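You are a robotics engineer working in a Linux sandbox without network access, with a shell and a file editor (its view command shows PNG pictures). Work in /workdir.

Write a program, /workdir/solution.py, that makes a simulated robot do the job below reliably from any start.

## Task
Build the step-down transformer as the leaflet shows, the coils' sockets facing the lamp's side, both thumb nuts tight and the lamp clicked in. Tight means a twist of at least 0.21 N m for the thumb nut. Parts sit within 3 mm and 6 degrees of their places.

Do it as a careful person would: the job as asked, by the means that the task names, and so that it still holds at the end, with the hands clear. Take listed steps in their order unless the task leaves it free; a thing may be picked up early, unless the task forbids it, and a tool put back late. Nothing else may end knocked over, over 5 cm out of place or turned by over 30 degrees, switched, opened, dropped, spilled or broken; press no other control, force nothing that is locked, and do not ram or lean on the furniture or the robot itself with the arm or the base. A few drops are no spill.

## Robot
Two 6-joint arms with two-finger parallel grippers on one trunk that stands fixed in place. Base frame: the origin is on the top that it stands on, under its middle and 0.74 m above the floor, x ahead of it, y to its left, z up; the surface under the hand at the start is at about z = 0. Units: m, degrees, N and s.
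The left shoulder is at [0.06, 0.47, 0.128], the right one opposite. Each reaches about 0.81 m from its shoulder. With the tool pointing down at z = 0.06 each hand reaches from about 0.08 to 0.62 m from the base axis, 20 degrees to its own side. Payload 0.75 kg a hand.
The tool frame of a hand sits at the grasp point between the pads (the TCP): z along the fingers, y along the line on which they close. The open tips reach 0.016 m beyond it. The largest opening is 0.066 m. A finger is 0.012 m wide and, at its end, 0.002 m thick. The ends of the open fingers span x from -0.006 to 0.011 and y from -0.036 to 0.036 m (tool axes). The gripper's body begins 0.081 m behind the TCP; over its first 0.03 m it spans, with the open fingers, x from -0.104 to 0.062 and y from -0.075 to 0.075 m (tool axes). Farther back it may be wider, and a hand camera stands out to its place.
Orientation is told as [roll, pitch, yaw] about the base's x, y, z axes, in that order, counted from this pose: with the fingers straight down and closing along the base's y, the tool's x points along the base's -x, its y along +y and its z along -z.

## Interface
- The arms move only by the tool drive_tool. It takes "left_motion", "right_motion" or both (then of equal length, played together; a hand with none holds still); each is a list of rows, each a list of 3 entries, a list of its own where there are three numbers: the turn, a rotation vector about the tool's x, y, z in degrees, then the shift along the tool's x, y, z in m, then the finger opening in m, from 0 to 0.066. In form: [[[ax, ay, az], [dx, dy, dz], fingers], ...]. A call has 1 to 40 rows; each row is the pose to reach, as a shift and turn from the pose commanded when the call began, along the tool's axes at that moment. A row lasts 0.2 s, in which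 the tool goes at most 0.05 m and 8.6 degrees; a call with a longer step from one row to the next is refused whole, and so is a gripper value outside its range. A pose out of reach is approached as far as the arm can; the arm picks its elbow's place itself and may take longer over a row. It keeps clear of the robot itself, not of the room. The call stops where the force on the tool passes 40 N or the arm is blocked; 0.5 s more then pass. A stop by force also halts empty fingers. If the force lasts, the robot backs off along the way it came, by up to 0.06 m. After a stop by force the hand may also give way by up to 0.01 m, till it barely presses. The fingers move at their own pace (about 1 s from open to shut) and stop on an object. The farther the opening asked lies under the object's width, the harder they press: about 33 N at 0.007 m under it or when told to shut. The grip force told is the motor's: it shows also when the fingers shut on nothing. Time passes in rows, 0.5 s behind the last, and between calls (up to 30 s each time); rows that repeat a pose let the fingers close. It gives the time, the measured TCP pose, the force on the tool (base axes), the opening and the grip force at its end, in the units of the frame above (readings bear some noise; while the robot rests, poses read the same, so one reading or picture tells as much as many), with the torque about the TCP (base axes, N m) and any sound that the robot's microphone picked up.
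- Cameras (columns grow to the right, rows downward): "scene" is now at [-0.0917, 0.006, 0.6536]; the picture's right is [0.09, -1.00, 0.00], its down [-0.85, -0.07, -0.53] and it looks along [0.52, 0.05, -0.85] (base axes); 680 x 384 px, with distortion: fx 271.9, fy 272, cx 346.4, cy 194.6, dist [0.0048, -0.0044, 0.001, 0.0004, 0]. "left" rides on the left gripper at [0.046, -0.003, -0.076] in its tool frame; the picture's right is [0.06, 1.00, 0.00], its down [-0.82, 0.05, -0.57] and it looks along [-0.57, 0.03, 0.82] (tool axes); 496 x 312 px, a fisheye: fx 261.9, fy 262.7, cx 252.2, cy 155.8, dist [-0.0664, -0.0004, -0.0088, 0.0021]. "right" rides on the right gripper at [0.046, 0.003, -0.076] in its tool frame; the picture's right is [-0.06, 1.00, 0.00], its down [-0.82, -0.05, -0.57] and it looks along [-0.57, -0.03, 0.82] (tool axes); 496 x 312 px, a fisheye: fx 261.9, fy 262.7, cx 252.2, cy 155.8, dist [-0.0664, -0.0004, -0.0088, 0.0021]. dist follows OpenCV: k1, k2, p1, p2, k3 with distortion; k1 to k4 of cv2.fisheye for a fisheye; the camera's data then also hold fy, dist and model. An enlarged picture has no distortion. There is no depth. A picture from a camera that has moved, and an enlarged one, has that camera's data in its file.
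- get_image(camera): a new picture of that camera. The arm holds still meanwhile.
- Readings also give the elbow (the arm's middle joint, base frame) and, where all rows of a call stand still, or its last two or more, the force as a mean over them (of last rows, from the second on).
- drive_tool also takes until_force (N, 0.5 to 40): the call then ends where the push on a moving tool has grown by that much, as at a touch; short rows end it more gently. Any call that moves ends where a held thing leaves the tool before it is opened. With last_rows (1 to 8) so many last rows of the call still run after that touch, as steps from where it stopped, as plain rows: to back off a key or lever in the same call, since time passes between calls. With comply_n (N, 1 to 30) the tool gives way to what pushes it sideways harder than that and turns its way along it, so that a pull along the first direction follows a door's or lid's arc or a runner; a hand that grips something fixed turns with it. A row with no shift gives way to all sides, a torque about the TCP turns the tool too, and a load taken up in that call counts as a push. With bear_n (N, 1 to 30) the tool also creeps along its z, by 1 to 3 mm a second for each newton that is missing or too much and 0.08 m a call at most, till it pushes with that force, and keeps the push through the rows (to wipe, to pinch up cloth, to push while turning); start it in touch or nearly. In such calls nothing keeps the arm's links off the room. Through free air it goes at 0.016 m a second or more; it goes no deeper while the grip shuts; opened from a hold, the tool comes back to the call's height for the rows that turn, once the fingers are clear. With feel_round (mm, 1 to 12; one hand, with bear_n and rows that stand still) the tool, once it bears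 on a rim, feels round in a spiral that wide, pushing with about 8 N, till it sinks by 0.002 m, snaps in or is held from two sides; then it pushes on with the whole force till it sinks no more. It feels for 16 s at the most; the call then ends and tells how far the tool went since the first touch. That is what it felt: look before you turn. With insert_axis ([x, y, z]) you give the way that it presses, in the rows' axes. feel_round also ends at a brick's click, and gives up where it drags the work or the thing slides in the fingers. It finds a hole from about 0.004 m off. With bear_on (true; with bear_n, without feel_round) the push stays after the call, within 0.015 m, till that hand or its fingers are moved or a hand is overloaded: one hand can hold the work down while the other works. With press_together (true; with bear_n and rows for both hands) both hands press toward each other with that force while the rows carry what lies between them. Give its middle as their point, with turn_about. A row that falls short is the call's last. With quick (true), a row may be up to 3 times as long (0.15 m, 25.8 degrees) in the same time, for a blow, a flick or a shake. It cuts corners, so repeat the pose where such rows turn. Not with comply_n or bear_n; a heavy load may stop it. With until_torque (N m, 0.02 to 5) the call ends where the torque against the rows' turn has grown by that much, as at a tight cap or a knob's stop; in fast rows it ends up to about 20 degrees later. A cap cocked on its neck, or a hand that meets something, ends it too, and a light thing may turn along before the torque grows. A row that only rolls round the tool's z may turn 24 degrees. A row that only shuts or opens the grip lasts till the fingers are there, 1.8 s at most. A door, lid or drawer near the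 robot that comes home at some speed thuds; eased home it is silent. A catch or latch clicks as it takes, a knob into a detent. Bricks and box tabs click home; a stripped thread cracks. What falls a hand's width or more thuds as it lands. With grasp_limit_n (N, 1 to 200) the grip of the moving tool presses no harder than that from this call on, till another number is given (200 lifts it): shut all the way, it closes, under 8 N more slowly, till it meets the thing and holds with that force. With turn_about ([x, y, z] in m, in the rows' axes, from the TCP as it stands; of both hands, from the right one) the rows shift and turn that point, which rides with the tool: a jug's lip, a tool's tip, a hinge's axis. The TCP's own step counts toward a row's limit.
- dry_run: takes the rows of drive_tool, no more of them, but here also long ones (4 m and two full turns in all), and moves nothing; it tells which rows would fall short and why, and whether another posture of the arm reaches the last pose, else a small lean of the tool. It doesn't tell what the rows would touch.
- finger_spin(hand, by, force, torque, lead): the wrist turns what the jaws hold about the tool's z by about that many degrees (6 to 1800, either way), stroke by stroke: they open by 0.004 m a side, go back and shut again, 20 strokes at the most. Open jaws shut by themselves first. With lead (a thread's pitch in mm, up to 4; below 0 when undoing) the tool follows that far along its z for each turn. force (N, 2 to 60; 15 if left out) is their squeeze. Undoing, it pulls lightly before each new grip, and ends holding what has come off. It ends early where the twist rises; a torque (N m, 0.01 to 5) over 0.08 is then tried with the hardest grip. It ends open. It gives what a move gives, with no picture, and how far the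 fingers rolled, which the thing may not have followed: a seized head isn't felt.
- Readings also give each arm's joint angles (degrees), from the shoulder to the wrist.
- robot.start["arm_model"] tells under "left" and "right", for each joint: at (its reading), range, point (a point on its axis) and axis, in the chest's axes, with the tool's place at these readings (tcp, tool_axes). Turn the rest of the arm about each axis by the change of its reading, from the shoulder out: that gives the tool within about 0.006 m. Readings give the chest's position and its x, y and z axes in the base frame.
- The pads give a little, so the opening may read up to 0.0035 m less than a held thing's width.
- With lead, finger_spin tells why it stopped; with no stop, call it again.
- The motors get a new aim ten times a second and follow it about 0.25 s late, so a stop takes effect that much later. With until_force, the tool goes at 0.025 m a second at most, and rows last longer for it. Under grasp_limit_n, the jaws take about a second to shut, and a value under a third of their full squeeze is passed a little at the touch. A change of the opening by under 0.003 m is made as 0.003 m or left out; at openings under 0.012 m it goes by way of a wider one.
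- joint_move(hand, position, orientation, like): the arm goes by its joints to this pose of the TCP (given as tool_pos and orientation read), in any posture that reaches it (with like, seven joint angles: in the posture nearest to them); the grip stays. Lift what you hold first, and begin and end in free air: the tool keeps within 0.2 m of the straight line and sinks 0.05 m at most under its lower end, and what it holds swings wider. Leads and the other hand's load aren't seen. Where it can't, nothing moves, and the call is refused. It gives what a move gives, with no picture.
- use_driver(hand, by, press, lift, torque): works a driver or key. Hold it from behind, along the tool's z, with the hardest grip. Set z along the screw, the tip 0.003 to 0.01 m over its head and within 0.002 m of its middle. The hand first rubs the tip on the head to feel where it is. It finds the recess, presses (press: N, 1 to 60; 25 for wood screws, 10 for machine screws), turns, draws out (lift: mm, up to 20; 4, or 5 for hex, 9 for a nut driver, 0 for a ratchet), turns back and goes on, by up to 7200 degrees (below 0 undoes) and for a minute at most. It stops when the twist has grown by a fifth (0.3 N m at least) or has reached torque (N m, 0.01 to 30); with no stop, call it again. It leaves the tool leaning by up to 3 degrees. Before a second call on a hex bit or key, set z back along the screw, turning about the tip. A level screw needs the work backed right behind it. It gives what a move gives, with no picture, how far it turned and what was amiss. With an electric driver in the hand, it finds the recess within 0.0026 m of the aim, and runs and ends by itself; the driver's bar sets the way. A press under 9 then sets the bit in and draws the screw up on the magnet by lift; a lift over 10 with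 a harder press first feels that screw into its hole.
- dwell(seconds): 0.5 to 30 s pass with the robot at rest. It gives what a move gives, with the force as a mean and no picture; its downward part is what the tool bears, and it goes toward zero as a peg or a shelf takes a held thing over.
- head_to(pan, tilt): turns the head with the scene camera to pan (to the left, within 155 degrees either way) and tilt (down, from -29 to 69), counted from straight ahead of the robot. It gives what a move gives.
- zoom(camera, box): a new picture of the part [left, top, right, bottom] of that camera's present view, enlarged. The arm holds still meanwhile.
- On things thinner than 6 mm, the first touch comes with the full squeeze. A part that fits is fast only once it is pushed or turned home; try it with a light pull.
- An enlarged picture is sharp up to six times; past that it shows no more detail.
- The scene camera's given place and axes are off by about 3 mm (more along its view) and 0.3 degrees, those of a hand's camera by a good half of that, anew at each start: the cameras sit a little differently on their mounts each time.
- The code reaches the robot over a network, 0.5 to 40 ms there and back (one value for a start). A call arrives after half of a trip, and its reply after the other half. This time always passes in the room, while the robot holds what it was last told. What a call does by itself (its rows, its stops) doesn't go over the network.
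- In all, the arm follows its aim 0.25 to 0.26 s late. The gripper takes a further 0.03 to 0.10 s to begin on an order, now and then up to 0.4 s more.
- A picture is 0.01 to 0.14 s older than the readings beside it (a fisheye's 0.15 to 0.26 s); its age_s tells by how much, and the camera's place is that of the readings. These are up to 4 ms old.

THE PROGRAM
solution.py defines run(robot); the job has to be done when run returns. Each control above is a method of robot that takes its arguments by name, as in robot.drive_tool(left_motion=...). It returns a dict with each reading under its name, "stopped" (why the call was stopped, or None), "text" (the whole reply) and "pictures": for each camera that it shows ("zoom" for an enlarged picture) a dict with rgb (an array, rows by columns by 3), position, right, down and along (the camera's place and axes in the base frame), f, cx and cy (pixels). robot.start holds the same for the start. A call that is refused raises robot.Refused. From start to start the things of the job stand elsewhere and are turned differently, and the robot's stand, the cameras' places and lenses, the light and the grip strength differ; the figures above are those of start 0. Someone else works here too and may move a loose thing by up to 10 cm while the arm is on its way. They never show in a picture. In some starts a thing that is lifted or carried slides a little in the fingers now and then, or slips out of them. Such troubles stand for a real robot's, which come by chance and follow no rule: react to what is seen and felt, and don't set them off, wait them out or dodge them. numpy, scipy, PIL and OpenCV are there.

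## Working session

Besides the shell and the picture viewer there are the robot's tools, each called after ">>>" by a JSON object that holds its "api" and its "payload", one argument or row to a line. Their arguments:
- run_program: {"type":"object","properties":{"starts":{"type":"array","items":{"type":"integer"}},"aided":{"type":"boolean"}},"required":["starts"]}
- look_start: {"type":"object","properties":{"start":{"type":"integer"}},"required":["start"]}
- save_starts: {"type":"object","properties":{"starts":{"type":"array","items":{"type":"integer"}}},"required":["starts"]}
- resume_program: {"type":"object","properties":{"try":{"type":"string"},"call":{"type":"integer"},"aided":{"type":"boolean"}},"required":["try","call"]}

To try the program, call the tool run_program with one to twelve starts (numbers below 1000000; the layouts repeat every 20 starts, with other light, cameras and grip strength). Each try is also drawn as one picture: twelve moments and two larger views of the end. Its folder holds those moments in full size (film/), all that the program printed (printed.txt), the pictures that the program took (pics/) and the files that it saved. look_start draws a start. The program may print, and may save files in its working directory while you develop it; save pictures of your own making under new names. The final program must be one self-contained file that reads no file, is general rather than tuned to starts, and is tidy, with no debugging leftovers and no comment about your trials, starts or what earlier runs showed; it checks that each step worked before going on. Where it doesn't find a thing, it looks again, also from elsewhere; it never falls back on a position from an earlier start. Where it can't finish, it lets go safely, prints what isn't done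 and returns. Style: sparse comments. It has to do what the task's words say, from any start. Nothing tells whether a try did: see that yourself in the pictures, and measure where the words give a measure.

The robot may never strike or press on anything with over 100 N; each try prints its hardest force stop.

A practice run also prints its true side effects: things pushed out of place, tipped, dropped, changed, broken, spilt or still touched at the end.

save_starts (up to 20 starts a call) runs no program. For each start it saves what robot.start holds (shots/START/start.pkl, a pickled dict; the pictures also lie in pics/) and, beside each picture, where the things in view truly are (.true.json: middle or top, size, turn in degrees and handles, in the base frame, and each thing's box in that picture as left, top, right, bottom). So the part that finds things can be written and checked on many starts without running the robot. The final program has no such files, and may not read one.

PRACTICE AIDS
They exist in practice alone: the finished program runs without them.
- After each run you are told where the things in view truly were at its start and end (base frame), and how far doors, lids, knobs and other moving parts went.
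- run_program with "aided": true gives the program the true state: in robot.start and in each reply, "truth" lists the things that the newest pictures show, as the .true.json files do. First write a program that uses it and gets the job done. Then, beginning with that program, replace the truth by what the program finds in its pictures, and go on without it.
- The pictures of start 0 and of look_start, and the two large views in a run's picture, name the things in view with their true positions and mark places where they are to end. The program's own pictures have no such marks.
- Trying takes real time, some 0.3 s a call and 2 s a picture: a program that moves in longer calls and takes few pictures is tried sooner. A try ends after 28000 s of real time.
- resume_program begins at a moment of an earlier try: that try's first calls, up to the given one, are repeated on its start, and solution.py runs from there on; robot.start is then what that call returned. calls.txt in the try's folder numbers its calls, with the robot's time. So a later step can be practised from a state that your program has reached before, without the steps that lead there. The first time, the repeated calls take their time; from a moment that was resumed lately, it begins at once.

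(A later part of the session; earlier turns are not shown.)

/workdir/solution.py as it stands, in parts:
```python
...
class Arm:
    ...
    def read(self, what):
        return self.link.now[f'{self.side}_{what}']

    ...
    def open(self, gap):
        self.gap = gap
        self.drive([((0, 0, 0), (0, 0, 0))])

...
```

```bash
cd /workdir && cat src/h_plan.py src/d_kin.py
```

```text
# ---------------------------------------------------------------- planning

HAND_CORNERS = PIECES[6].corners[PIECES[6].corners[:, 2] > -0.14]
RISE, CRUISE = 0.022, 0.095
GUARDS = guard_shapes()
Move = namedtuple('Move', 'part arm grasp rise start start_gap end end_gap last')


def around(world, arm, but=()):
    """All that the arm must keep off."""
    return world.placed(but) + GUARDS + [piece for other in world.arms if other is not arm for piece in other.body()]


def clearance(arm, q, gap, still, load=None, enough=0.03):
    """The room round the arm and its load (part, pose in the tool): to the things and itself, and to the table."""
    frames = arm.frames(q)
    moving = arm.fingers(frames[-1], gap) + [(PIECES[i], frames[i]) for i in (6, 4, 3, 2)]
    if load:
        moving.append((load[0].shape, frames[-1] @ load[1]))
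    P, least = apply(frames[-1], HAND_CORNERS), enough
    for a, b in ((frames[1][:3, 3], frames[2][:3, 3]), (frames[2][:3, 3], frames[4][:3, 3])):
        t = np.clip((P - a) @ (b - a) / norm(b - a) ** 2, 0, 1)
        own = np.linalg.norm(P - a - t[:, None] * (b - a), axis=1).min() - 0.04
        least = min(least, own * 5)
    height = min((shape.corners @ T[2, :3]).min() + T[2, 3] - 2 * shape.pad for shape, T in moving)
    return room(moving, still, least), height


def lifted(arm, q, height, aside=(0, 0)):
    """The joints with the tool that much higher, and drawn in as far as that takes."""
    T = shift(*aside) @ arm.tool(q)
    inward = unit((arm.shoulder - T[:3, 3]) * (1, 1, 0))
    raised = arm.solve(np.array([shift(*(height * Z + d * inward)) @ T for d in np.arange(0, 0.2, 0.01)]))
    raised = raised[raised[:, 2] > 24 * DEG]
    return raised[0] if len(raised) else q


def drawn_in(q, share):
    """The joints that share of the way to the parked posture, with the same swing and roll."""
    return q + share * (PARKED - q) * (0, 1, 1, 1, 1, 0)


def route(world, arm, goal, gap, wanted=0.025):
    """Joint waypoints to the goal that keep clear of everything, as low as may be."""
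    start, still = arm.joints(), around(world, arm)
    load = (arm.part, arm.grip) if arm.part else None
    ends = [(arm.tool(q), min(clearance(arm, q, gap, still, load, wanted))) for q in (start, goal)]
    known, floor = {}, min(0.007, ends[0][1], ends[1][1]) - 0.004

    def shortfall(a, b, bearable):
        key = a.tobytes(), b.tobytes()
        if key not in known:
            n, worst = int(np.abs((b - a) * (1, 1, 0.8, 0.5, 0.5, 0.25)).max() / (1.2 * DEG)) + 1, 0.0
            for i in sorted(range(1, n + 1), key=lambda i: -(i & -i)):
                q = a + (b - a) * i / n
                tool = arm.tool(q)
                need = min([wanted] + [c - 0.002 + 0.2 * norm(gap_to(T, tool) * (1, 1, 1, 0.1, 0.1, 0.1)) for T, c in ends])
                worst = max(worst, (need - min(clearance(arm, q, gap, still, load, wanted))) / max(need - floor, 0.004))
                if worst > bearable:
                    break
            known[key] = worst
        return known[key]

    def ways():
        heights = sorted(itertools.product((0, 0.03, 0.06, 0.1, 0.15, 0.2), repeat=2), key=sum)
        far = norm((ends[0][0] - ends[1][0])[:2, 3]) > 0.04
        least = [far * max(0.0, CRUISE - clearance(arm, q, gap, [], load)[1]) for q in (start, goal)]
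        ups = [(lifted(arm, start, least[0] + a), lifted(arm, goal, least[1] + b)) for a, b in heights]
        yield from ([a, b] for a, b in ups)
        for share, (a, b) in itertools.product((0.3, 0.6, 1.0), ups[:1] + ups[4:5] + ups[12:13]):
            yield [a, drawn_in(a, share), drawn_in(b, share), b]
        rng = np.random.default_rng(len(known))
        ups = [[lifted(arm, q, low + rng.uniform(0, 0.08), rng.normal(0, 0.02, 2)) for _ in range(16)] for q, low in zip((start, goal), least)]
        ups = [sorted(options, key=lambda a: shortfall(q, a, 1.0))[:4] for q, options in zip((start, goal), ups)]
        for _ in range(150):
            a, b = (options[rng.integers(4)] for options in ups)
            shares = np.sort(rng.uniform(0, 1, (rng.integers(3), 6)), axis=0)
            yield [a] + [drawn_in(lifted(arm, a + (b - a) * t, rng.uniform(0, 0.15)), rng.uniform(0, 0.8)) for t in shares] + [b]

    best, least = None, 1.0
    for k, via in enumerate(ways()):
        path, worst = [start] + via + [goal], 0.0
        for a, b in zip(path, path[1:]):
            worst = max(worst, shortfall(a, b, least)) if worst < least else worst
        if worst < least:
            best, least = path[1:], worst
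        if least < 0.05 or (least < 0.3 and k > 80):
            break
    note('route', k, least, ends[0][1] / MM, ends[1][1] / MM)  #D
    if best is None:
        raise Trouble(f'no free way for the {arm.side} arm')
    return best


class Site:
    """What it costs to hold a part at one pose, for each of its turns and each (arm, grasp). Room is checked on demand."""

    def __init__(self, part, T, rise, still, allowed=True):
        self.part, self.rise, self.still, self.poses, self.gaps = part, rise, still, T @ part.turns, {}
        at = self.poses[:, None] @ np.array([g.T for g in part.grasps])
        tilt, lean = np.arccos(np.clip(-at[..., 2, 2], -1, 1)), at[..., 2, 1]
        swing = np.abs(self.poses[:, 2, :3] @ np.array([g.lever for g in part.grasps]).T)
        own = (tilt / (40 * DEG)) ** 2 + (lean / 0.2) ** 2 + part.weight * swing / 0.04
        ok = (tilt < 80 * DEG) & (np.abs(lean) < 0.5) & ((at[..., 2, :3] @ HAND_CORNERS.T).min(-1) + at[..., 2, 3] > 0.006) & allowed
        at, back = at[ok], np.array([g.back for g in part.grasps])[np.nonzero(ok)[1]]
        costs = np.full((len(still),) + ok.shape, np.inf)
        for cost, arm in zip(costs, still):
            failed = sum((np.abs((at[:, :3, 1:3] * S[:3, 1:3]).sum(-2)).min(-1) > np.cos(20 * DEG))
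                         & (np.linalg.norm(at[:, :3, 3] - S[:3, 3], axis=-1) < 0.09) for S in arm.mishaps)
            cost[ok] = own[ok] + strain(arm.solve(self.tools(at, back))).max(0) + 1.5 * failed ** 2
        self.cost = np.hstack(costs)

    def tools(self, at, back):
        """The tool's poses at the grasp, drawn back from it, and lifted."""
        return np.array([at, at @ (np.eye(4) - np.multiply.outer(back, np.outer(UP[2], UP[3]))), shift(z=self.rise) @ at])

    def hold(self, k):
        return list(self.still)[k // len(self.part.grasps)], self.part.grasps[k % len(self.part.grasps)]

    def sure(self, k):
        """Whether the cheapest turn for this hold had been checked; it is checked now if not."""
        s, (arm, grasp) = self.cost[:, k].argmin(), self.hold(k)
        if (s, k) in self.gaps:
            return True
        (at, back, up), penalties = arm.solve(self.tools(self.poses[s] @ grasp.T, grasp.back)), {}

        def least(gap, qs):
            worst = 0.012
            for q in qs:
                free, height = clearance(arm, q, gap, self.still[arm], None, 0.012)
                worst = min(worst, free, 1.0 if height > 0.0005 else -1.0)
                if worst < 0.001:
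                    break
            return worst

        for spare, cost in ((0.022, 0), (0.014, 0.15), (0.008, 0.6)):
            gap = min(OPEN, grasp.width + spare)
            free = least(gap, [at, (at + back) / 2, back])
            penalties[gap] = cost + ((0.012 - free) / 0.008) ** 2 if free > 0.001 else np.inf
            if penalties[gap] < 0.2 or free < -0.008:
                break
        self.gaps[s, k] = min(penalties, key=penalties.get)
        self.cost[s, k] += min(penalties.values())
        if np.isfinite(self.cost[s, k]) and least(grasp.width, [(at + up) / 2, up]) < 0.002:
            self.cost[s, k] = np.inf
        return False

    def choice(self, k):
        """The part's pose and the fingers' opening for this hold."""
        s = self.cost[:, k].argmin()
        return self.poses[s], self.gaps[s, k]


def cheapest(start, end, stops=(), tolls=(), most=1):
    """The cost and the first move of the cheapest way from site to site, of so many moves at most, on which all has room."""
    sites, tolls = [start, end] + list(stops), np.r_[np.inf, 0, tolls]
    costs = np.array([site.cost.min(0) for site in sites], np.float32)
    own = np.tile([g.cost for g in start.part.grasps], len(start.still))
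    while True:
        onward = [np.where(np.arange(len(sites)) == 1, 0, np.inf)]
        held = [own + costs[1]]
        for _ in range(most - 1):
            onward.append(np.minimum(onward[0], tolls + (costs + held[-1]).min(1)))
            held.append(own + (costs + onward[-1][:, None]).min(0))
        total, here, legs = (costs[0] + held[-1]).min(), 0, []
        if np.isinf(total):
            return total, None
        while here != 1:
            k = (costs[here] + held.pop()).argmin()
            there = (costs[:, k] + onward.pop()).argmin()
            legs, here = legs + [(here, k), (there, k)], there
        for i, k in legs:
            if not sites[i].sure(k):
                costs[i, k] = sites[i].cost[:, k].min()
                break
        else:
            i, k = legs[1]
            note('legs', [(sites[i].hold(k)[0].side[0], k % len(start.part.grasps), sites[i].choice(k)[0][:3, 3] / MM, sites[i].choice(k)[0][2, :3], float(costs[i, k])) for i, k in legs])  #D
            return total, Move(start.part, *start.hold(k), start.rise, *start.choice(k), *sites[i].choice(k), i == 1)


def free_spots(world, part):
    """Places on the table with room round the part, each with a cost for being tight or out of the way."""
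    still, foot = world.placed([part]) + GUARDS, world.foot.T[:2, 3]
    P = np.array([(x, y, 0.012) for x in np.arange(0.08, 0.45, 0.03) for y in np.arange(-0.33, 0.34, 0.03)])
    free = np.min([shape.distance(apply(inv(T), P)) for shape, T in still], axis=0) - min(part.shape.radius, 0.07)
    cost = 20 * np.clip(0.045 - free, 0, 1) + np.linalg.norm(P[:, :2] - foot, axis=1) + 3 * np.clip(P[:, 0] - foot[0], 0, 1)
    order = [i for i in np.argsort(cost) if free[i] > 0.012 and world.on_table(P[i], 0.08)]
    return [(P[i, :2], cost[i]) for i in order]


def plan(world, part, goal, allowed=True):
    """The next move toward the goal. Where no hand can do it at once, the move ends on the table."""
    still = {arm: around(world, arm, [part]) for arm in world.arms}
    rise = RISE + max(0.0, goal[2, 3] + part.depth - part.T[2, 3]) * (norm((goal - part.T)[:2, 3]) < 0.02)
    start, end = Site(part, part.T, rise, still), Site(part, goal, part.depth + RISE, still, allowed)
    cost, move = cheapest(start, end)
    if cost > 4:
        stops, tolls = [], []
        rests = [R for R in part.stances if R[2, 2] > part.T[2, 2] - 0.5]
        for (at, toll), rest in itertools.product(free_spots(world, part)[:90 // len(rests)], rests):
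            for yaw in range(0, 360 // (len(part.turns) if abs(rest[2, 2]) > 0.9 else 1), 30):
                T = part.resting(turn(Z, yaw * DEG) @ rest, at)
                if part.shape.radius < 0.07 or room([(part.shape, T)], world.placed([part])) > 0.015:
                    stops.append(Site(part, T, RISE, still))
                    tolls.append(2.5 + toll + 3 * (rest is not part.stances[0]))
        cost, move = cheapest(start, end, stops, tolls, 2 if len(rests) == 1 else 5)
    if move is None and part.name == 'clamp bar' and abs(part.T[2, 1]) > 0.9:
        tipped = [about(part.middle() * (1, 1, 0), turn(part.T[:3, 0], i * 29 * DEG)) @ part.T for i in SIGNS]
        cost, move = min((cheapest(start, Site(part, part.resting(T, part.middle()), RISE, still)) for T in tipped), key=lambda p: p[0])
        move = move and move._replace(last=False)
    if move is None:
        part.score = 1.0
        raise Trouble(f'no hand can bring the {part.name} to its place')
    note('PLAN', part.name, move.last, float(cost), describe(move))  #D
    return move


# ---------------------------------------------------------------- the arm's geometry

UPPER_ARM, FOREARM, HAND = np.array([0.0595, 0, 0.3]), 0.3, 0.1998
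LINKS = np.array([[0, 0, 0], [0, 0, 0], UPPER_ARM, [0, 0, FOREARM], [0, 0, 0], [0, 0, 0]])
AXES = np.array([Z, Y, Y, Z, Y, Z])
LOWEST = np.array([-150, -100, 19, -125, 8, -173]) * DEG
HIGHEST = np.array([150, 68, 170, 125, 123, 173]) * DEG
DOWN = np.diag([-1.0, 1, -1])


def chain(shoulder, q):
    """The frames behind the six joints, and the tool's."""
    T, frames = shift(*shoulder), []
    for link, axis, angle in zip(LINKS, AXES, q):
        T = T @ pose(rot(axis * angle), link)
        frames.append(T)
    return frames + [T @ shift(z=HAND)]


def joints_for(shoulder, T):
    """The joint angles that put the tool at T, for one pose or many; NaN where it is too far."""
    w = T[..., :3, 3] - HAND * T[..., :3, 2] - shoulder
    out, up, upper = np.hypot(w[..., 0], w[..., 1]), w[..., 2], norm(UPPER_ARM)
    bend = (out ** 2 + up ** 2 - upper ** 2 - FOREARM ** 2) / (2 * upper * FOREARM)
    bend, offset = np.arccos(np.where(np.abs(bend) < 1, bend, np.nan)), np.arctan2(UPPER_ARM[0], UPPER_ARM[2])
    lean = np.arctan2(out, up) - np.arctan2(FOREARM * np.sin(bend), upper + FOREARM * np.cos(bend))
    swing = np.arctan2(w[..., 1], w[..., 0])
    c, s, cp, sp = (f(a)[..., None] for a in (swing, lean + bend) for f in (np.cos, np.sin))
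    ahead, y = c * T[..., 0, :3] + s * T[..., 1, :3], c * T[..., 1, :3] - s * T[..., 0, :3]
    x, z = cp * ahead - sp * T[..., 2, :3], sp * ahead + cp * T[..., 2, :3]
    return np.stack([swing, lean - offset, bend + offset, np.arctan2(y[..., 2], x[..., 2]),
                     np.arccos(np.clip(z[..., 2], -1, 1)), np.arctan2(z[..., 1], -z[..., 0])], -1)


def strain(q):
    """A cost that grows toward the ends of the joints' ranges, and is infinite close to them."""
    spare = np.nan_to_num(np.minimum(q - LOWEST, HIGHEST - q), nan=-1) / DEG
    cost = (np.clip(1 - spare / (15, 12, 24, 40, 20, 25), 0, 1) ** 2).sum(-1)
    return np.where((spare > (3, 3, 6, 8, 4, 8)).all(-1), 2 * cost, np.inf)
```

View /workdir/runs/035_start79/film.png

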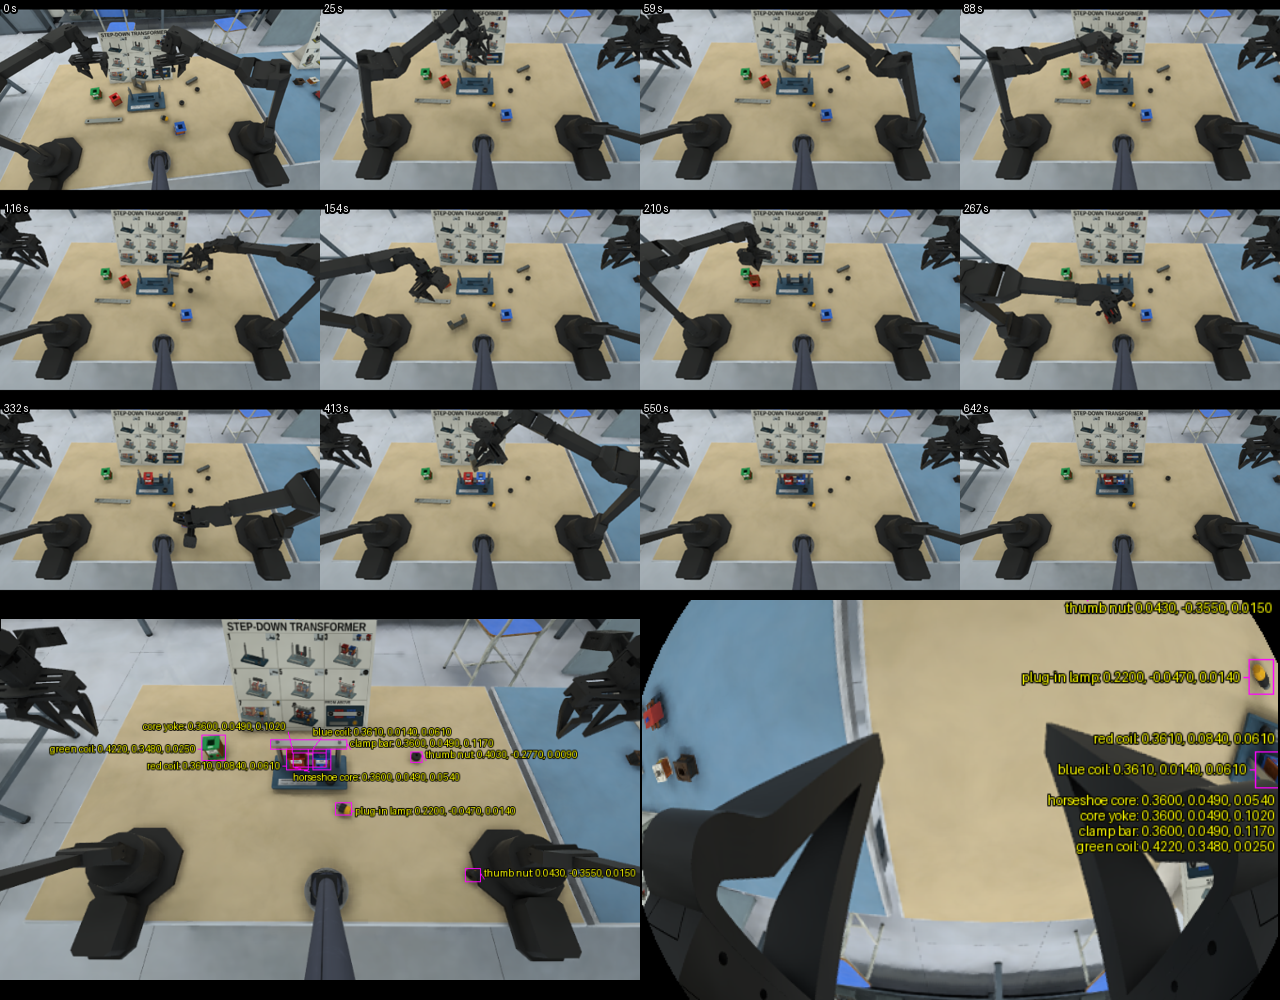

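```bash
cd /workdir && awk '$1>=405 && $1<=445' runs/035_start76/log.txt | cut -c1-330 | head -60; sed -n '414,417p;426,429p' runs/035_start76/calls.txt | cut -c1-400
```

```text
405 TEXT drive_tool heard: thud
406 raise test drop
406 TROUBLE test drop
406 CHECKPOINT trouble t=635 real=476
406 route 0 0.00 25.00 25.00
409 check foot (0.87 951.55) [0 -0.1 0] ()
411 seed clamp bar [80.9 313.3 5] 0.73
411 searched clamp bar 0.73 [86.9 314.7 5 0 0 1] (([82 314 5] -164.00 180))
411 legs ((l 2 [86.9 314.7 0] [0 0 1] 2.12) (l 2 [314.7 100.9 112] [0 0 1] 0.56))
411 PLAN clamp bar True 2.68 left g2 at[ 8.   0.  18.9] y[ 0. -1.  0.] z[-0.5  0.  -0.9] | gap38 p[ 86.9 314.7   0. ] q[-115   -6  149   28   59 -147] | gap46 p[314.7 100.9 112. ] q[-48   5 108 -25  46  59]
411 route 0 0.00 25.00 6.23
414 part clamp bar 0.85 [-0.9 -0.6 -0.4 -0.1 0.2 0] (([82 314 5] -164.00 180))
415 settle [3.4 1.4 -4.7 -0.1 -0.2 -0.1]
416 raise the left arm was stopped: out of reach
416 TROUBLE the left arm was stopped: out of reach
416 CHECKPOINT trouble t=648 real=486
418 route 0 0.00 15.81 25.00
421 check foot (0.86 951.55) [0 0 0] ()
423 confirm clamp bar 0.69 [-0.1 0 0 0 0 0] (([82 314 5] -164.00 180))
423 legs ((l 2 [86.8 314.6 0] [0 0 1] 3.60) (l 2 [314.7 100.9 112] [0 0 1] 0.56))
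423 legs ((l 2 [86.8 314.6 0] [0 0 1] 3.60) (l 2 [314.7 100.9 112] [0 0 1] 0.56))
423 PLAN clamp bar True 4.16 left g2 at[ 8.   0.  18.9] y[ 0. -1.  0.] z[-0.5  0.  -0.9] | gap38 p[ 86.8 314.6  -0. ] q[-115   -6  149   28   59 -147] | gap46 p[314.7 100.9 112. ] q[-48   5 108 -25  46  59]
423 route 0 0.00 25.00 11.98
426 part clamp bar 0.85 [-0.8 -0.6 -0.6 -0.1 0.3 0] (([82 314 5] -164.00 180))
427 settle [3.7 1.1 -5 0.5 -0.1 0]
428 raise the left arm was stopped: out of reach
428 TROUBLE the left arm was stopped: out of reach
428 CHECKPOINT trouble t=663 real=497
430 route 0 0.00 14.72 25.00
433 check foot (0.86 951.55) [0 0 0] ()
435 confirm clamp bar 0.70 [0.1 0 0 0 0 0] (([82 314 5] -164.00 180))
435 legs ((l 5 [86.8 314.6 0] [0 0 1] 3.35) (l 5 [314.7 100.9 112] [0 0 1] 1.72))
435 legs ((l 5 [86.8 314.6 0] [0 0 1] 3.35) (l 5 [314.7 100.9 112] [0 0 1] 1.72))
435 PLAN clamp bar True 5.08 left g5 at[15.4  0.  16.8] y[ 0. -1.  0.] z[-0.8  0.  -0.6] | gap32 p[ 86.8 314.6  -0. ] q[-126   12  142   33   73 -163] | gap46 p[314.7 100.9 112. ] q[-40   2 123 -69  39 104]
435 route 0 0.00 25.00 12.06
439 part clamp bar 0.75 [-1.7 -0.7 -0.4 0 0.5 0] (([82 314 5] -164.00 180))
440 settle [5.8 1.7 -3.7 0.3 -0.3 -0.1]
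441 settle [1.4 0.5 -0.8 0.2 -0.2 0.1]
442 settle [1.4 0.5 -0.8 0.2 -0.1 0.1]
443 settle [1.4 0.5 -0.8 0.2 -0.1 0.2]
444 closed 23.20 33.50 [-0.5 -0.9 0.9 0.1 -0.2 -0.4]
414 645.6 s zoom
415 646.8 s drive_tool
416 647.5 s drive_tool
417 648.3 s drive_tool
426 660.4 s zoom
427 661.9 s drive_tool
428 662.6 s drive_tool
429 663.3 s drive_tool
```

```bash
cd /workdir && grep -l "out of reach" runs/02[5-9]*/log.txt runs/03*/log.txt; grep -h "out of reach" runs/02[5-9]*/log.txt runs/03*/log.txt | grep TEXT | cut -c1-400
```

```text
runs/033_start50/log.txt
runs/035_start76/log.txt
```

```bash
cd /workdir && python3 build.py final && python3 -c "import ast;ast.parse(open('solution.py').read())" && wc solution.py && grep -nE "note\(|snap\(|checkpoint|DEV|truth|traceback|open\(['\"]|pickle|#D|U12|\bU\b" solution.py; python3 -m pyflakes solution.py 2>&1 | head; cat src/a_geom.py src/b_shapes.py
```

```text
  2094  13818 103241 solution.py
python3.13: No module named pyflakes
import contextlib
import itertools
from collections import namedtuple
from functools import cached_property

import cv2
import numpy as np
from scipy.optimize import least_squares
from scipy.spatial import ConvexHull
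from scipy.spatial.transform import Rotation

MM = 0.001
DEG = np.pi / 180
X, Y, Z = np.eye(3)


# ---------------------------------------------------------------- poses

def pose(R=None, p=(0, 0, 0)):
    T = np.eye(4)
    if R is not None:
        T[:3, :3] = R
    T[:3, 3] = p
    return T


def rot(v):
    return cv2.Rodrigues(np.asarray(v, float))[0]


def rotvec(R):
    return Rotation.from_matrix(R[:3, :3]).as_rotvec()


def shift(x=0.0, y=0.0, z=0.0):
    return pose(None, (x, y, z))


def turn(axis, angle):
    return pose(rot(np.asarray(axis, float) * angle))


def flat(x, y, yaw, z=0.0):
    return pose(rot(Z * yaw), (x, y, z))


def twist(v):
    return pose(rot(v[3:6]), v[:3])


def offset_of(T):
    return np.r_[T[:3, 3], rotvec(T)]


def inv(T):
    return pose(T[:3, :3].T, -T[:3, :3].T @ T[:3, 3])


def nudge(T, v):
    """T shifted by v[:3] and turned about its own origin by v[3:], both in the outer axes."""
    return pose(rot(v[3:6]) @ T[:3, :3], T[:3, 3] + v[:3])


def about(point, motion):
    """The motion, made about that point instead of the origin."""
    return shift(*point) @ motion @ shift(*-point)


def gap_to(A, B):
    """The nudge that takes A to B."""
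    return np.r_[B[:3, 3] - A[:3, 3], rotvec(B[:3, :3] @ A[:3, :3].T)]


def apply(T, P):
    return np.asarray(P, float) @ T[:3, :3].T + T[:3, 3]


def norm(v):
    return float(np.linalg.norm(v))


def unit(v):
    return v / np.maximum(np.linalg.norm(v, axis=-1, keepdims=True), 1e-12)


# ---------------------------------------------------------------- shapes

class Shape:
    """Edges that show in a picture, and convex solids that hide them. Built in mm, kept in m.

    paint(x, y, z) names the colour of a spot, and pad is the room to be kept round the shape."""

    def __init__(self, name, paint=None, spacing=5, pad=0):
        self.name, self.paint, self.spacing, self.pad = name, paint, spacing * MM, pad * MM
        self.lines, self.rings, self.cones, self.solids, self.hulls = [], [], [], [], []

    def line(self, a, b, weight=1.0):
        self.lines.append((np.array(a, float) * MM, np.array(b, float) * MM, weight))

    def loop(self, points, weight=1.0):
        for a, b in zip(points, points[1:] + points[:1]):
            self.line(a, b, weight)

    def rect(self, hx, hy, z, at=(0, 0), weight=1.0):
        self.loop([(at[0] + i * hx, at[1] + j * hy, z) for i, j in ((-1, -1), (1, -1), (1, 1), (-1, 1))], weight)

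    def uprights(self, hx, hy, z0, z1, at=(0, 0), weight=1.0):
        for i, j in itertools.product((-1, 1), repeat=2):
            x, y = at[0] + i * hx, at[1] + j * hy
            self.line((x, y, z0), (x, y, z1), weight)

    def ring(self, r, z, at=(0, 0), weight=1.0):
        self.rings.append((np.array([at[0], at[1], z]) * MM, r * MM, weight))

    def solid(self, points):
        points = np.array(points, float) * MM
        hull = ConvexHull(points)
        self.solids.append(np.unique(np.round(hull.equations, 7), axis=0))
        self.hulls.append(points[hull.vertices])

    def block(self, xs, ys, zs):
        self.solid(list(itertools.product(xs, ys, zs)))

    def round(self, profile, at=(0, 0), weight=1.0):
        """A convex turned body from (radius, height) pairs."""
        for (r0, z0), (r1, z1) in zip(profile, profile[1:]):
            if weight:
                self.cones.append((np.array(at) * MM, r0 * MM, z0 * MM, r1 * MM, z1 * MM, weight))
        around = np.arange(16) * np.pi / 8
        self.solid([(at[0] + r * np.cos(a), at[1] + r * np.sin(a), z) for r, z in profile for a in around])

    def outline(self, eye, step, counts=None):
        """Points along the edges as seen from the eye, with their directions and weights."""
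        lines = list(self.lines)
        for at, r0, z0, r1, z1, weight in self.cones:
            off = eye[:2] - at
            reach = (r0 + (r1 - r0) * (eye[2] - z0) / (z1 - z0)) / max(norm(off), 1e-9)
            for side in (-1, 1):
                a = np.arctan2(off[1], off[0]) + side * np.arccos(np.clip(reach, -1, 1))
                d = np.array([np.cos(a), np.sin(a)])
                lines.append((np.r_[at + r0 * d, z0], np.r_[at + r1 * d, z1], weight * (abs(reach) < 0.95)))
        if counts is None:
            counts = [max(1, int(norm(b - a) / step)) for a, b, _ in lines]
            counts += [max(12, int(2 * np.pi * r / step)) for _, r, _ in self.rings]
        P, D, W = [], [], []
        for (a, b, weight), n in zip(lines, counts):
            P.append(a + (np.arange(n)[:, None] + 1) / (n + 1) * (b - a))
            D.append(np.tile(unit(b - a), (n, 1)))
            W.append(np.full(n, weight))
        for (c, r, weight), n in zip(self.rings, counts[len(lines):]):
            a = np.arange(n) * 2 * np.pi / n
            P.append(c + r * np.c_[np.cos(a), np.sin(a), 0 * a])
            D.append(np.c_[-np.sin(a), np.cos(a), 0 * a])
            W.append(np.full(n, weight))
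        return np.vstack(P), np.vstack(D), np.concatenate(W), counts

    @cached_property
    def corners(self):
        return np.vstack(self.hulls)

    @cached_property
    def bounds(self):
        return self.corners.min(0), self.corners.max(0)

    @cached_property
    def centre(self):
        return sum(self.bounds) / 2

    @cached_property
    def radius(self):
        return np.linalg.norm(self.corners - self.centre, axis=1).max()

    @cached_property
    def skin(self):
        """Points spread over the surface."""
        rims, faces = [], []
        for points in self.hulls:
            for a, b, c in points[ConvexHull(points).simplices]:
                n = int(max(norm(a - b), norm(b - c), norm(c - a)) / self.spacing * 1.5) + 1
                i, j = (m.ravel() for m in np.mgrid[:n + 1, :n + 1])
                P = a + np.outer(i / n, b - a) + np.outer(j / n, c - a)
                rims.append(P[(i + j <= n) & (i * j * (n - i - j) == 0)])
                faces.append(P[(i + j < n) & (i * j > 0)])
        P = np.vstack([self.corners] + rims + faces)
        P = P[np.unique(np.floor(P / self.spacing + 0.37).astype(int), axis=0, return_index=True)[1]]
        return P[self.distance(P) > -0.3 * MM]

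    @cached_property
    def spots(self):
        """Surface points whose colour is known, their normals, and those colours."""
        P = self.skin[np.random.default_rng(0).permutation(len(self.skin))]
        paints = np.array([self.paint(*p / MM) or '' for p in P])
        P, paints = P[paints != ''][:400], paints[paints != ''][:400]
        normals = [self.distance(P + 0.1 * MM * axis) - self.distance(P - 0.1 * MM * axis) for axis in (X, Y, Z)]
        return P, unit(np.column_stack(normals)), paints

    def distance(self, P):
        """A lower bound of each point's distance from the solids; below 0 inside."""
        return np.min([(P @ s[:, :3].T + s[:, 3]).max(1) for s in self.solids], axis=0)

    def hides(self, P, eye, skin=0.25 * MM):
        """Which of the points lie behind one of the solids, as seen from the eye."""
        hidden = np.zeros(len(P), bool)
        ray, to_centre = P - eye, self.centre - eye
        t = np.clip(ray @ to_centre / (ray * ray).sum(1), 0, 1)
        near = np.flatnonzero(np.linalg.norm(t[:, None] * ray - to_centre, axis=1) < self.radius)
        for planes in self.solids if len(near) else ():
            at_eye = planes[:, :3] @ eye + planes[:, 3] + skin
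            if at_eye.max() < 0.012:
                continue
            at_point = P[near] @ planes[:, :3].T + planes[:, 3] + skin
            rate = at_eye - at_point
            t = -at_point / np.where(np.abs(rate) < 1e-12, 1e-12, rate)
            enter = np.where(rate < 0, t, 0).max(1)
            leave = np.where(rate >= 0, t, 1).min(1)
            hidden[near] |= np.maximum(enter, 0) < np.minimum(leave, 1)
        return hidden


def room(moving, still, enough=0.03):
    """The least gap between two lists of (shape, pose), told up to 'enough'."""
    least = enough
    for shape, T in moving:
        centre = apply(T, shape.centre)
        for other, S in still:
            pad, (low, high) = shape.pad + other.pad, other.bounds
            c = (centre - S[:3, 3]) @ S[:3, :3]
            if norm(c - np.clip(c, low, high)) - shape.radius - pad < least:
                P = apply(inv(S) @ T, shape.skin)
                P = P[((P > low - least - pad) & (P < high + least + pad)).all(1)]
                if len(P):
                    least = min(least, other.distance(P).min() - pad)
    return least


# The foot's x runs to the right and its y away from the lamp's side; so do the parts' once they are built in.
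PLATE_TOP, ROW_Y, POST_X, POST_TOP, STUD_TOP = 16, 15, 82, 112, 132
SOCKET, SOCKET_TOP = (60, -37), 27
SIGNS = (-1, 1)


def foot_shape():
    def paint(x, y, z):
        if abs(x + 35) < 58 and abs(y + 41) < 14:
            return 'pale' if abs(x + 35) < 52 and abs(y + 41) < 8 else None
        return 'teal' if z < 29 and np.hypot(x - SOCKET[0], y - SOCKET[1]) > 18 else None

    s, h = Shape('foot', paint), PLATE_TOP
    s.rect(106, 56, h, weight=0.25)
    for z, i in itertools.product((6, 12), SIGNS):
        s.line((i * 110, -56, z), (i * 110, 56, z))
        s.line((-106, i * 60, z), (106, i * 60, z))
    s.solid([(i * x, j * y, z) for i in SIGNS for j in SIGNS for x, y, z in
             ((106, 56, h), (110, 56, 12), (106, 60, 12), (110, 56, 6), (106, 60, 6), (106, 56, 0))])
    s.rect(55.1, 11.1, h + 0.2, (-35, -40.9))
    for hx, hy, z, weight in ((52, 17, 28, 1), (52, 17, h, 0.6), (45.5, 10.5, 26, 1), (47.5, 12.5, 28, 0.3)):
        s.rect(hx, hy, z, (0, ROW_Y), weight)
    for i in SIGNS:
        wall = ((6.5, h), (6.5, 28), (2, 28), (0, 26), (0, h))
        s.solid([(i * (45.5 + d), ROW_Y + y, z) for y in (-17, 17) for d, z in wall])
        s.solid([(x, ROW_Y + i * (10.5 + d), z) for x in (-45.5, 45.5) for d, z in wall])
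        at = (i * POST_X, ROW_Y)
        hexagon = [(at[0] + 8 * np.cos(a), ROW_Y + 8 * np.sin(a)) for a in np.arange(6) * np.pi / 3]
        for x, y in hexagon:
            s.line((x, y, h + 8), (x, y, POST_TOP - 1))
        s.loop([(x, y, POST_TOP - 1) for x, y in hexagon])
        s.solid([(x, y, z) for x, y in hexagon for z in (h, POST_TOP - 1)])
        s.round([(4, POST_TOP - 1), (4, STUD_TOP - 2), (3, STUD_TOP)], at)
        s.ring(3, STUD_TOP, at, 0.7)
    s.ring(9.25, SOCKET_TOP, SOCKET)
    s.ring(15.4, SOCKET_TOP - 1, SOCKET)
    s.ring(15.4, h, SOCKET, 0.7)
    for a in np.arange(10) * np.pi / 5:
        s.solid([(SOCKET[0] + r * np.cos(b), SOCKET[1] + r * np.sin(b), z) for b in (a, a + np.pi / 5)
                 for r, z in ((9.7, h), (9.7, SOCKET_TOP), (15.4, h), (15.4, SOCKET_TOP - 1))])
    return s


def core_shape():
    s = Shape('core', lambda x, y, z: 'steel')
    half = [(45, 0), (45, 75.5), (25, 75.5), (25, 20)]
    profile = half + [(-x, z) for x, z in half[::-1]]
    for y in (-10, 10):
        s.loop([(x, y, z) for x, z in profile])
    for x, z in profile:
        s.line((x, -10, z), (x, 10, z))
    s.block((-45, 45), (-10, 10), (0, 20))
    for i in SIGNS:
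        s.block((i * 25, i * 45), (-10, 10), (0, 75.5))
    return s


def coil_shape(colour):
    s = Shape(colour + ' coil', lambda x, y, z: colour if abs(z - 25) > 19 else 'copper' if y > -20 else None)
    for z, i in itertools.product((0, 50), SIGNS):
        down = 1 if z else -1
        lip = [(d, z - down * depth) for d, depth in ((25, 5), (25, 0), (12.6, 0), (10.6, 2), (10.6, 5))]
        s.solid([(i * d, y, h) for y in (-25, 25) for d, h in lip])
        s.solid([(x, i * d, h) for x in (-25, 25) for d, h in lip])
        s.line((i * 23.4, -18, z - down * 5), (i * 23.4, 18, z - down * 5))
    for z, down in ((0, -1), (50, 1)):
        s.rect(25, 25, z)
        s.rect(25, 25, z - down * 5)
        s.uprights(25, 25, z, z - down * 5)
        s.rect(10.6, 10.6, z - down * 2)
        s.rect(12.6, 12.6, z, weight=0.3)
        s.line((-18, 23.4, z - down * 5), (18, 23.4, z - down * 5))
    s.solid([(i * x, j * y, z) for i in SIGNS for j in SIGNS for x, y in ((23.4, 20), (20, 23.4)) for z in (5, 45)])
    s.loop([(-15.1, -25.2, 26.8), (15.1, -25.2, 26.8), (15.1, -25.2, 43.1), (-15.1, -25.2, 43.1)])
    return s


def bar_shape(name, hx, hy, height, colour):
    s = Shape(name, lambda x, y, z: colour)
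    s.rect(hx, hy, 0)
    s.rect(hx, hy, height)
    s.uprights(hx, hy, 0, height)
    s.block((-hx, hx), (-hy, hy), (0, height))
    return s


def clamp_shape():
    s = bar_shape('clamp bar', 100, 12, 10, 'alloy')
    for i, z in itertools.product(SIGNS, (0, 10)):
        s.ring(4.75, z, (i * POST_X, 0))
    return s


def nut_shape(name):
    s = Shape(name, lambda x, y, z: 'black' if z > 5.1 or np.hypot(x, y) > 11 else None, spacing=3)
    s.round([(14.9, 5.9), (14.9, 17)], weight=0.4)
    s.round([(9.5, 0), (9.5, 5)], weight=0.6)
    s.round([(13.9, 5), (14.9, 5.9), (14.9, 17), (13.9, 18)], weight=0)
    for r, z, weight in ((14.9, 5.9, 0.8), (14.9, 17, 0.8), (13.9, 18, 0.4), (4.37, 18, 1.5), (4.37, 0, 1.5), (9.5, 0, 0.4)):
        s.ring(r, z, weight=weight)
    return s


def lamp_shape():
    s = Shape('lamp', lambda x, y, z: 'yellow' if z > 29 else 'black' if 11 < z < 27 else None, spacing=3)
    s.round([(8, 0), (9, 1.1), (9, 10.5)])
    s.round([(11.9, 10.5), (13.35, 12), (13.35, 26.6), (11.9, 28)])
    s.round([(12.4, 28), (12.4, 35), (8.85, 41), (0.5, 43)])
    for r, z, weight in ((8, 0, 0.4), (9, 1.1, 0.5), (9, 10.5, 1), (11.9, 10.5, 0.4), (13.35, 12, 0.7), (13.35, 26.6, 0.5),
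                         (12.4, 28, 1), (8.85, 41, 0.5)):
        s.ring(r, z, weight=weight)
    return s


def leaflet_shape():
    """A board that leans back on a stand; its origin is under the middle of its lower edge."""
    def at(x, up):
        return x, up * np.sin(31 * DEG), 3 + up * np.cos(31 * DEG)

    def paint(x, y, z):
        if y < 0.6 * z + 1:
            return 'black' if 78 < x < 192 and 15 < z < 68 else 'pale'

    s = Shape('leaflet', paint, spacing=15, pad=6)
    corners = [at(-210, 0), at(210, 0), at(210, 301), at(-210, 301)]
    s.loop(corners)
    s.loop([at(74, 12), at(196, 12), at(196, 78), at(74, 78)])
    for x, up in zip((-202, -67.5, 67.5, 202), (8, 95, 183, 271)):
        s.line(at(x, 8), at(x, 271), 0.3)
        s.line(at(-202, up), at(202, up), 0.3)
    s.solid(corners + [(x, y, 0) for x in (-210, 210) for y in (2, 193)])
    return s


def trunk_shapes():
    """The mast and the two shoulders, with their poses."""
    mast = Shape('mast', spacing=12, pad=8)
    mast.round([(54, 0), (54, 15), (44, 60)], weight=0)
    mast.solid([(x + 21 * np.cos(a), 21 * np.sin(a), z) for x, z in ((0, 30), (-170, 600)) for a in np.arange(8) * np.pi / 4])
    base = Shape('shoulder', spacing=12, pad=3)
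    plate = ((108, 44), (45, 108), (-40, 108), (-85, 64), (-200, 64))
    base.solid([(x, i * y, z) for x, y in plate for i in SIGNS for z in (0, 20)])
    base.round([(72, 20), (66, 85), (30, 150)], weight=0)
    base.block((-195, -50), (-48, 48), (0, 65))
    return [(mast, np.eye(4))] + [(base, shift(0.06, i * 0.47)) for i in SIGNS]


def guard_shapes():
    """The domes over the shoulders that the robot keeps its hands out of, with their poses."""
    dome = Shape('guard', spacing=30)
    dome.round([(131 * np.cos(a * DEG), 131 * np.sin(a * DEG)) for a in (0, 15, 30, 45, 60, 80)], weight=0)
    return [(dome, shift(0.06, i * 0.47)) for i in SIGNS]


def finger_shape():
    """Its origin is on the pad's face at the TCP, and its y points outward."""
    s = Shape('finger', spacing=4)
    s.solid([(x, y, 16) for x in (-6, 7) for y in (0, 2.5)] + [(x, 0, z) for x in (-19, 20) for z in (-42, -60)]
            + [(x, y, z) for x in (-12, 21) for y, z in ((23, -45), (25, -60))])
    s.block((-22, 22), (0, 27), (-81, -58))
    s.block((0, 25), (20, 33), (-81, -52))
    return s


def mirrored(shape):
    s = Shape(shape.name, spacing=shape.spacing / MM)
    for points in shape.hulls:
        s.solid(points * (1, -1, 1) / MM)
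    return s


def link_shapes():
    """The arm's pieces, by the frame that carries them."""
    boxes = {6: [((-24, 24), (-75, 75), (-108, -80)), ((-106, -58), (-22, 22), (-135, -81)),
                 ((-60, -20), (-14, 14), (-128, -104)), ((24, 62), (-11, 11), (-100, -74)),
                 ((-24, 24), (-26, 26), (-165, -105))],
             4: [((-22, 22), (-32, 32), (-20, 40))],
             3: [((-24, 24), (-38, 38), (-105, 20))],
             2: [((-22, 22), (-30, 30), (-25, 200))],
             1: [((-22, 22), (-32, 32), (40, 300)), ((-22, 85), (-32, 32), (275, 325))]}
    shapes = {}
    for frame, blocks in boxes.items():
        shapes[frame] = Shape('arm', spacing=9 if frame == 6 else 14, pad=3 if frame == 6 else 6)
        for block in blocks:
            shapes[frame].block(*block)
    return shapes
```

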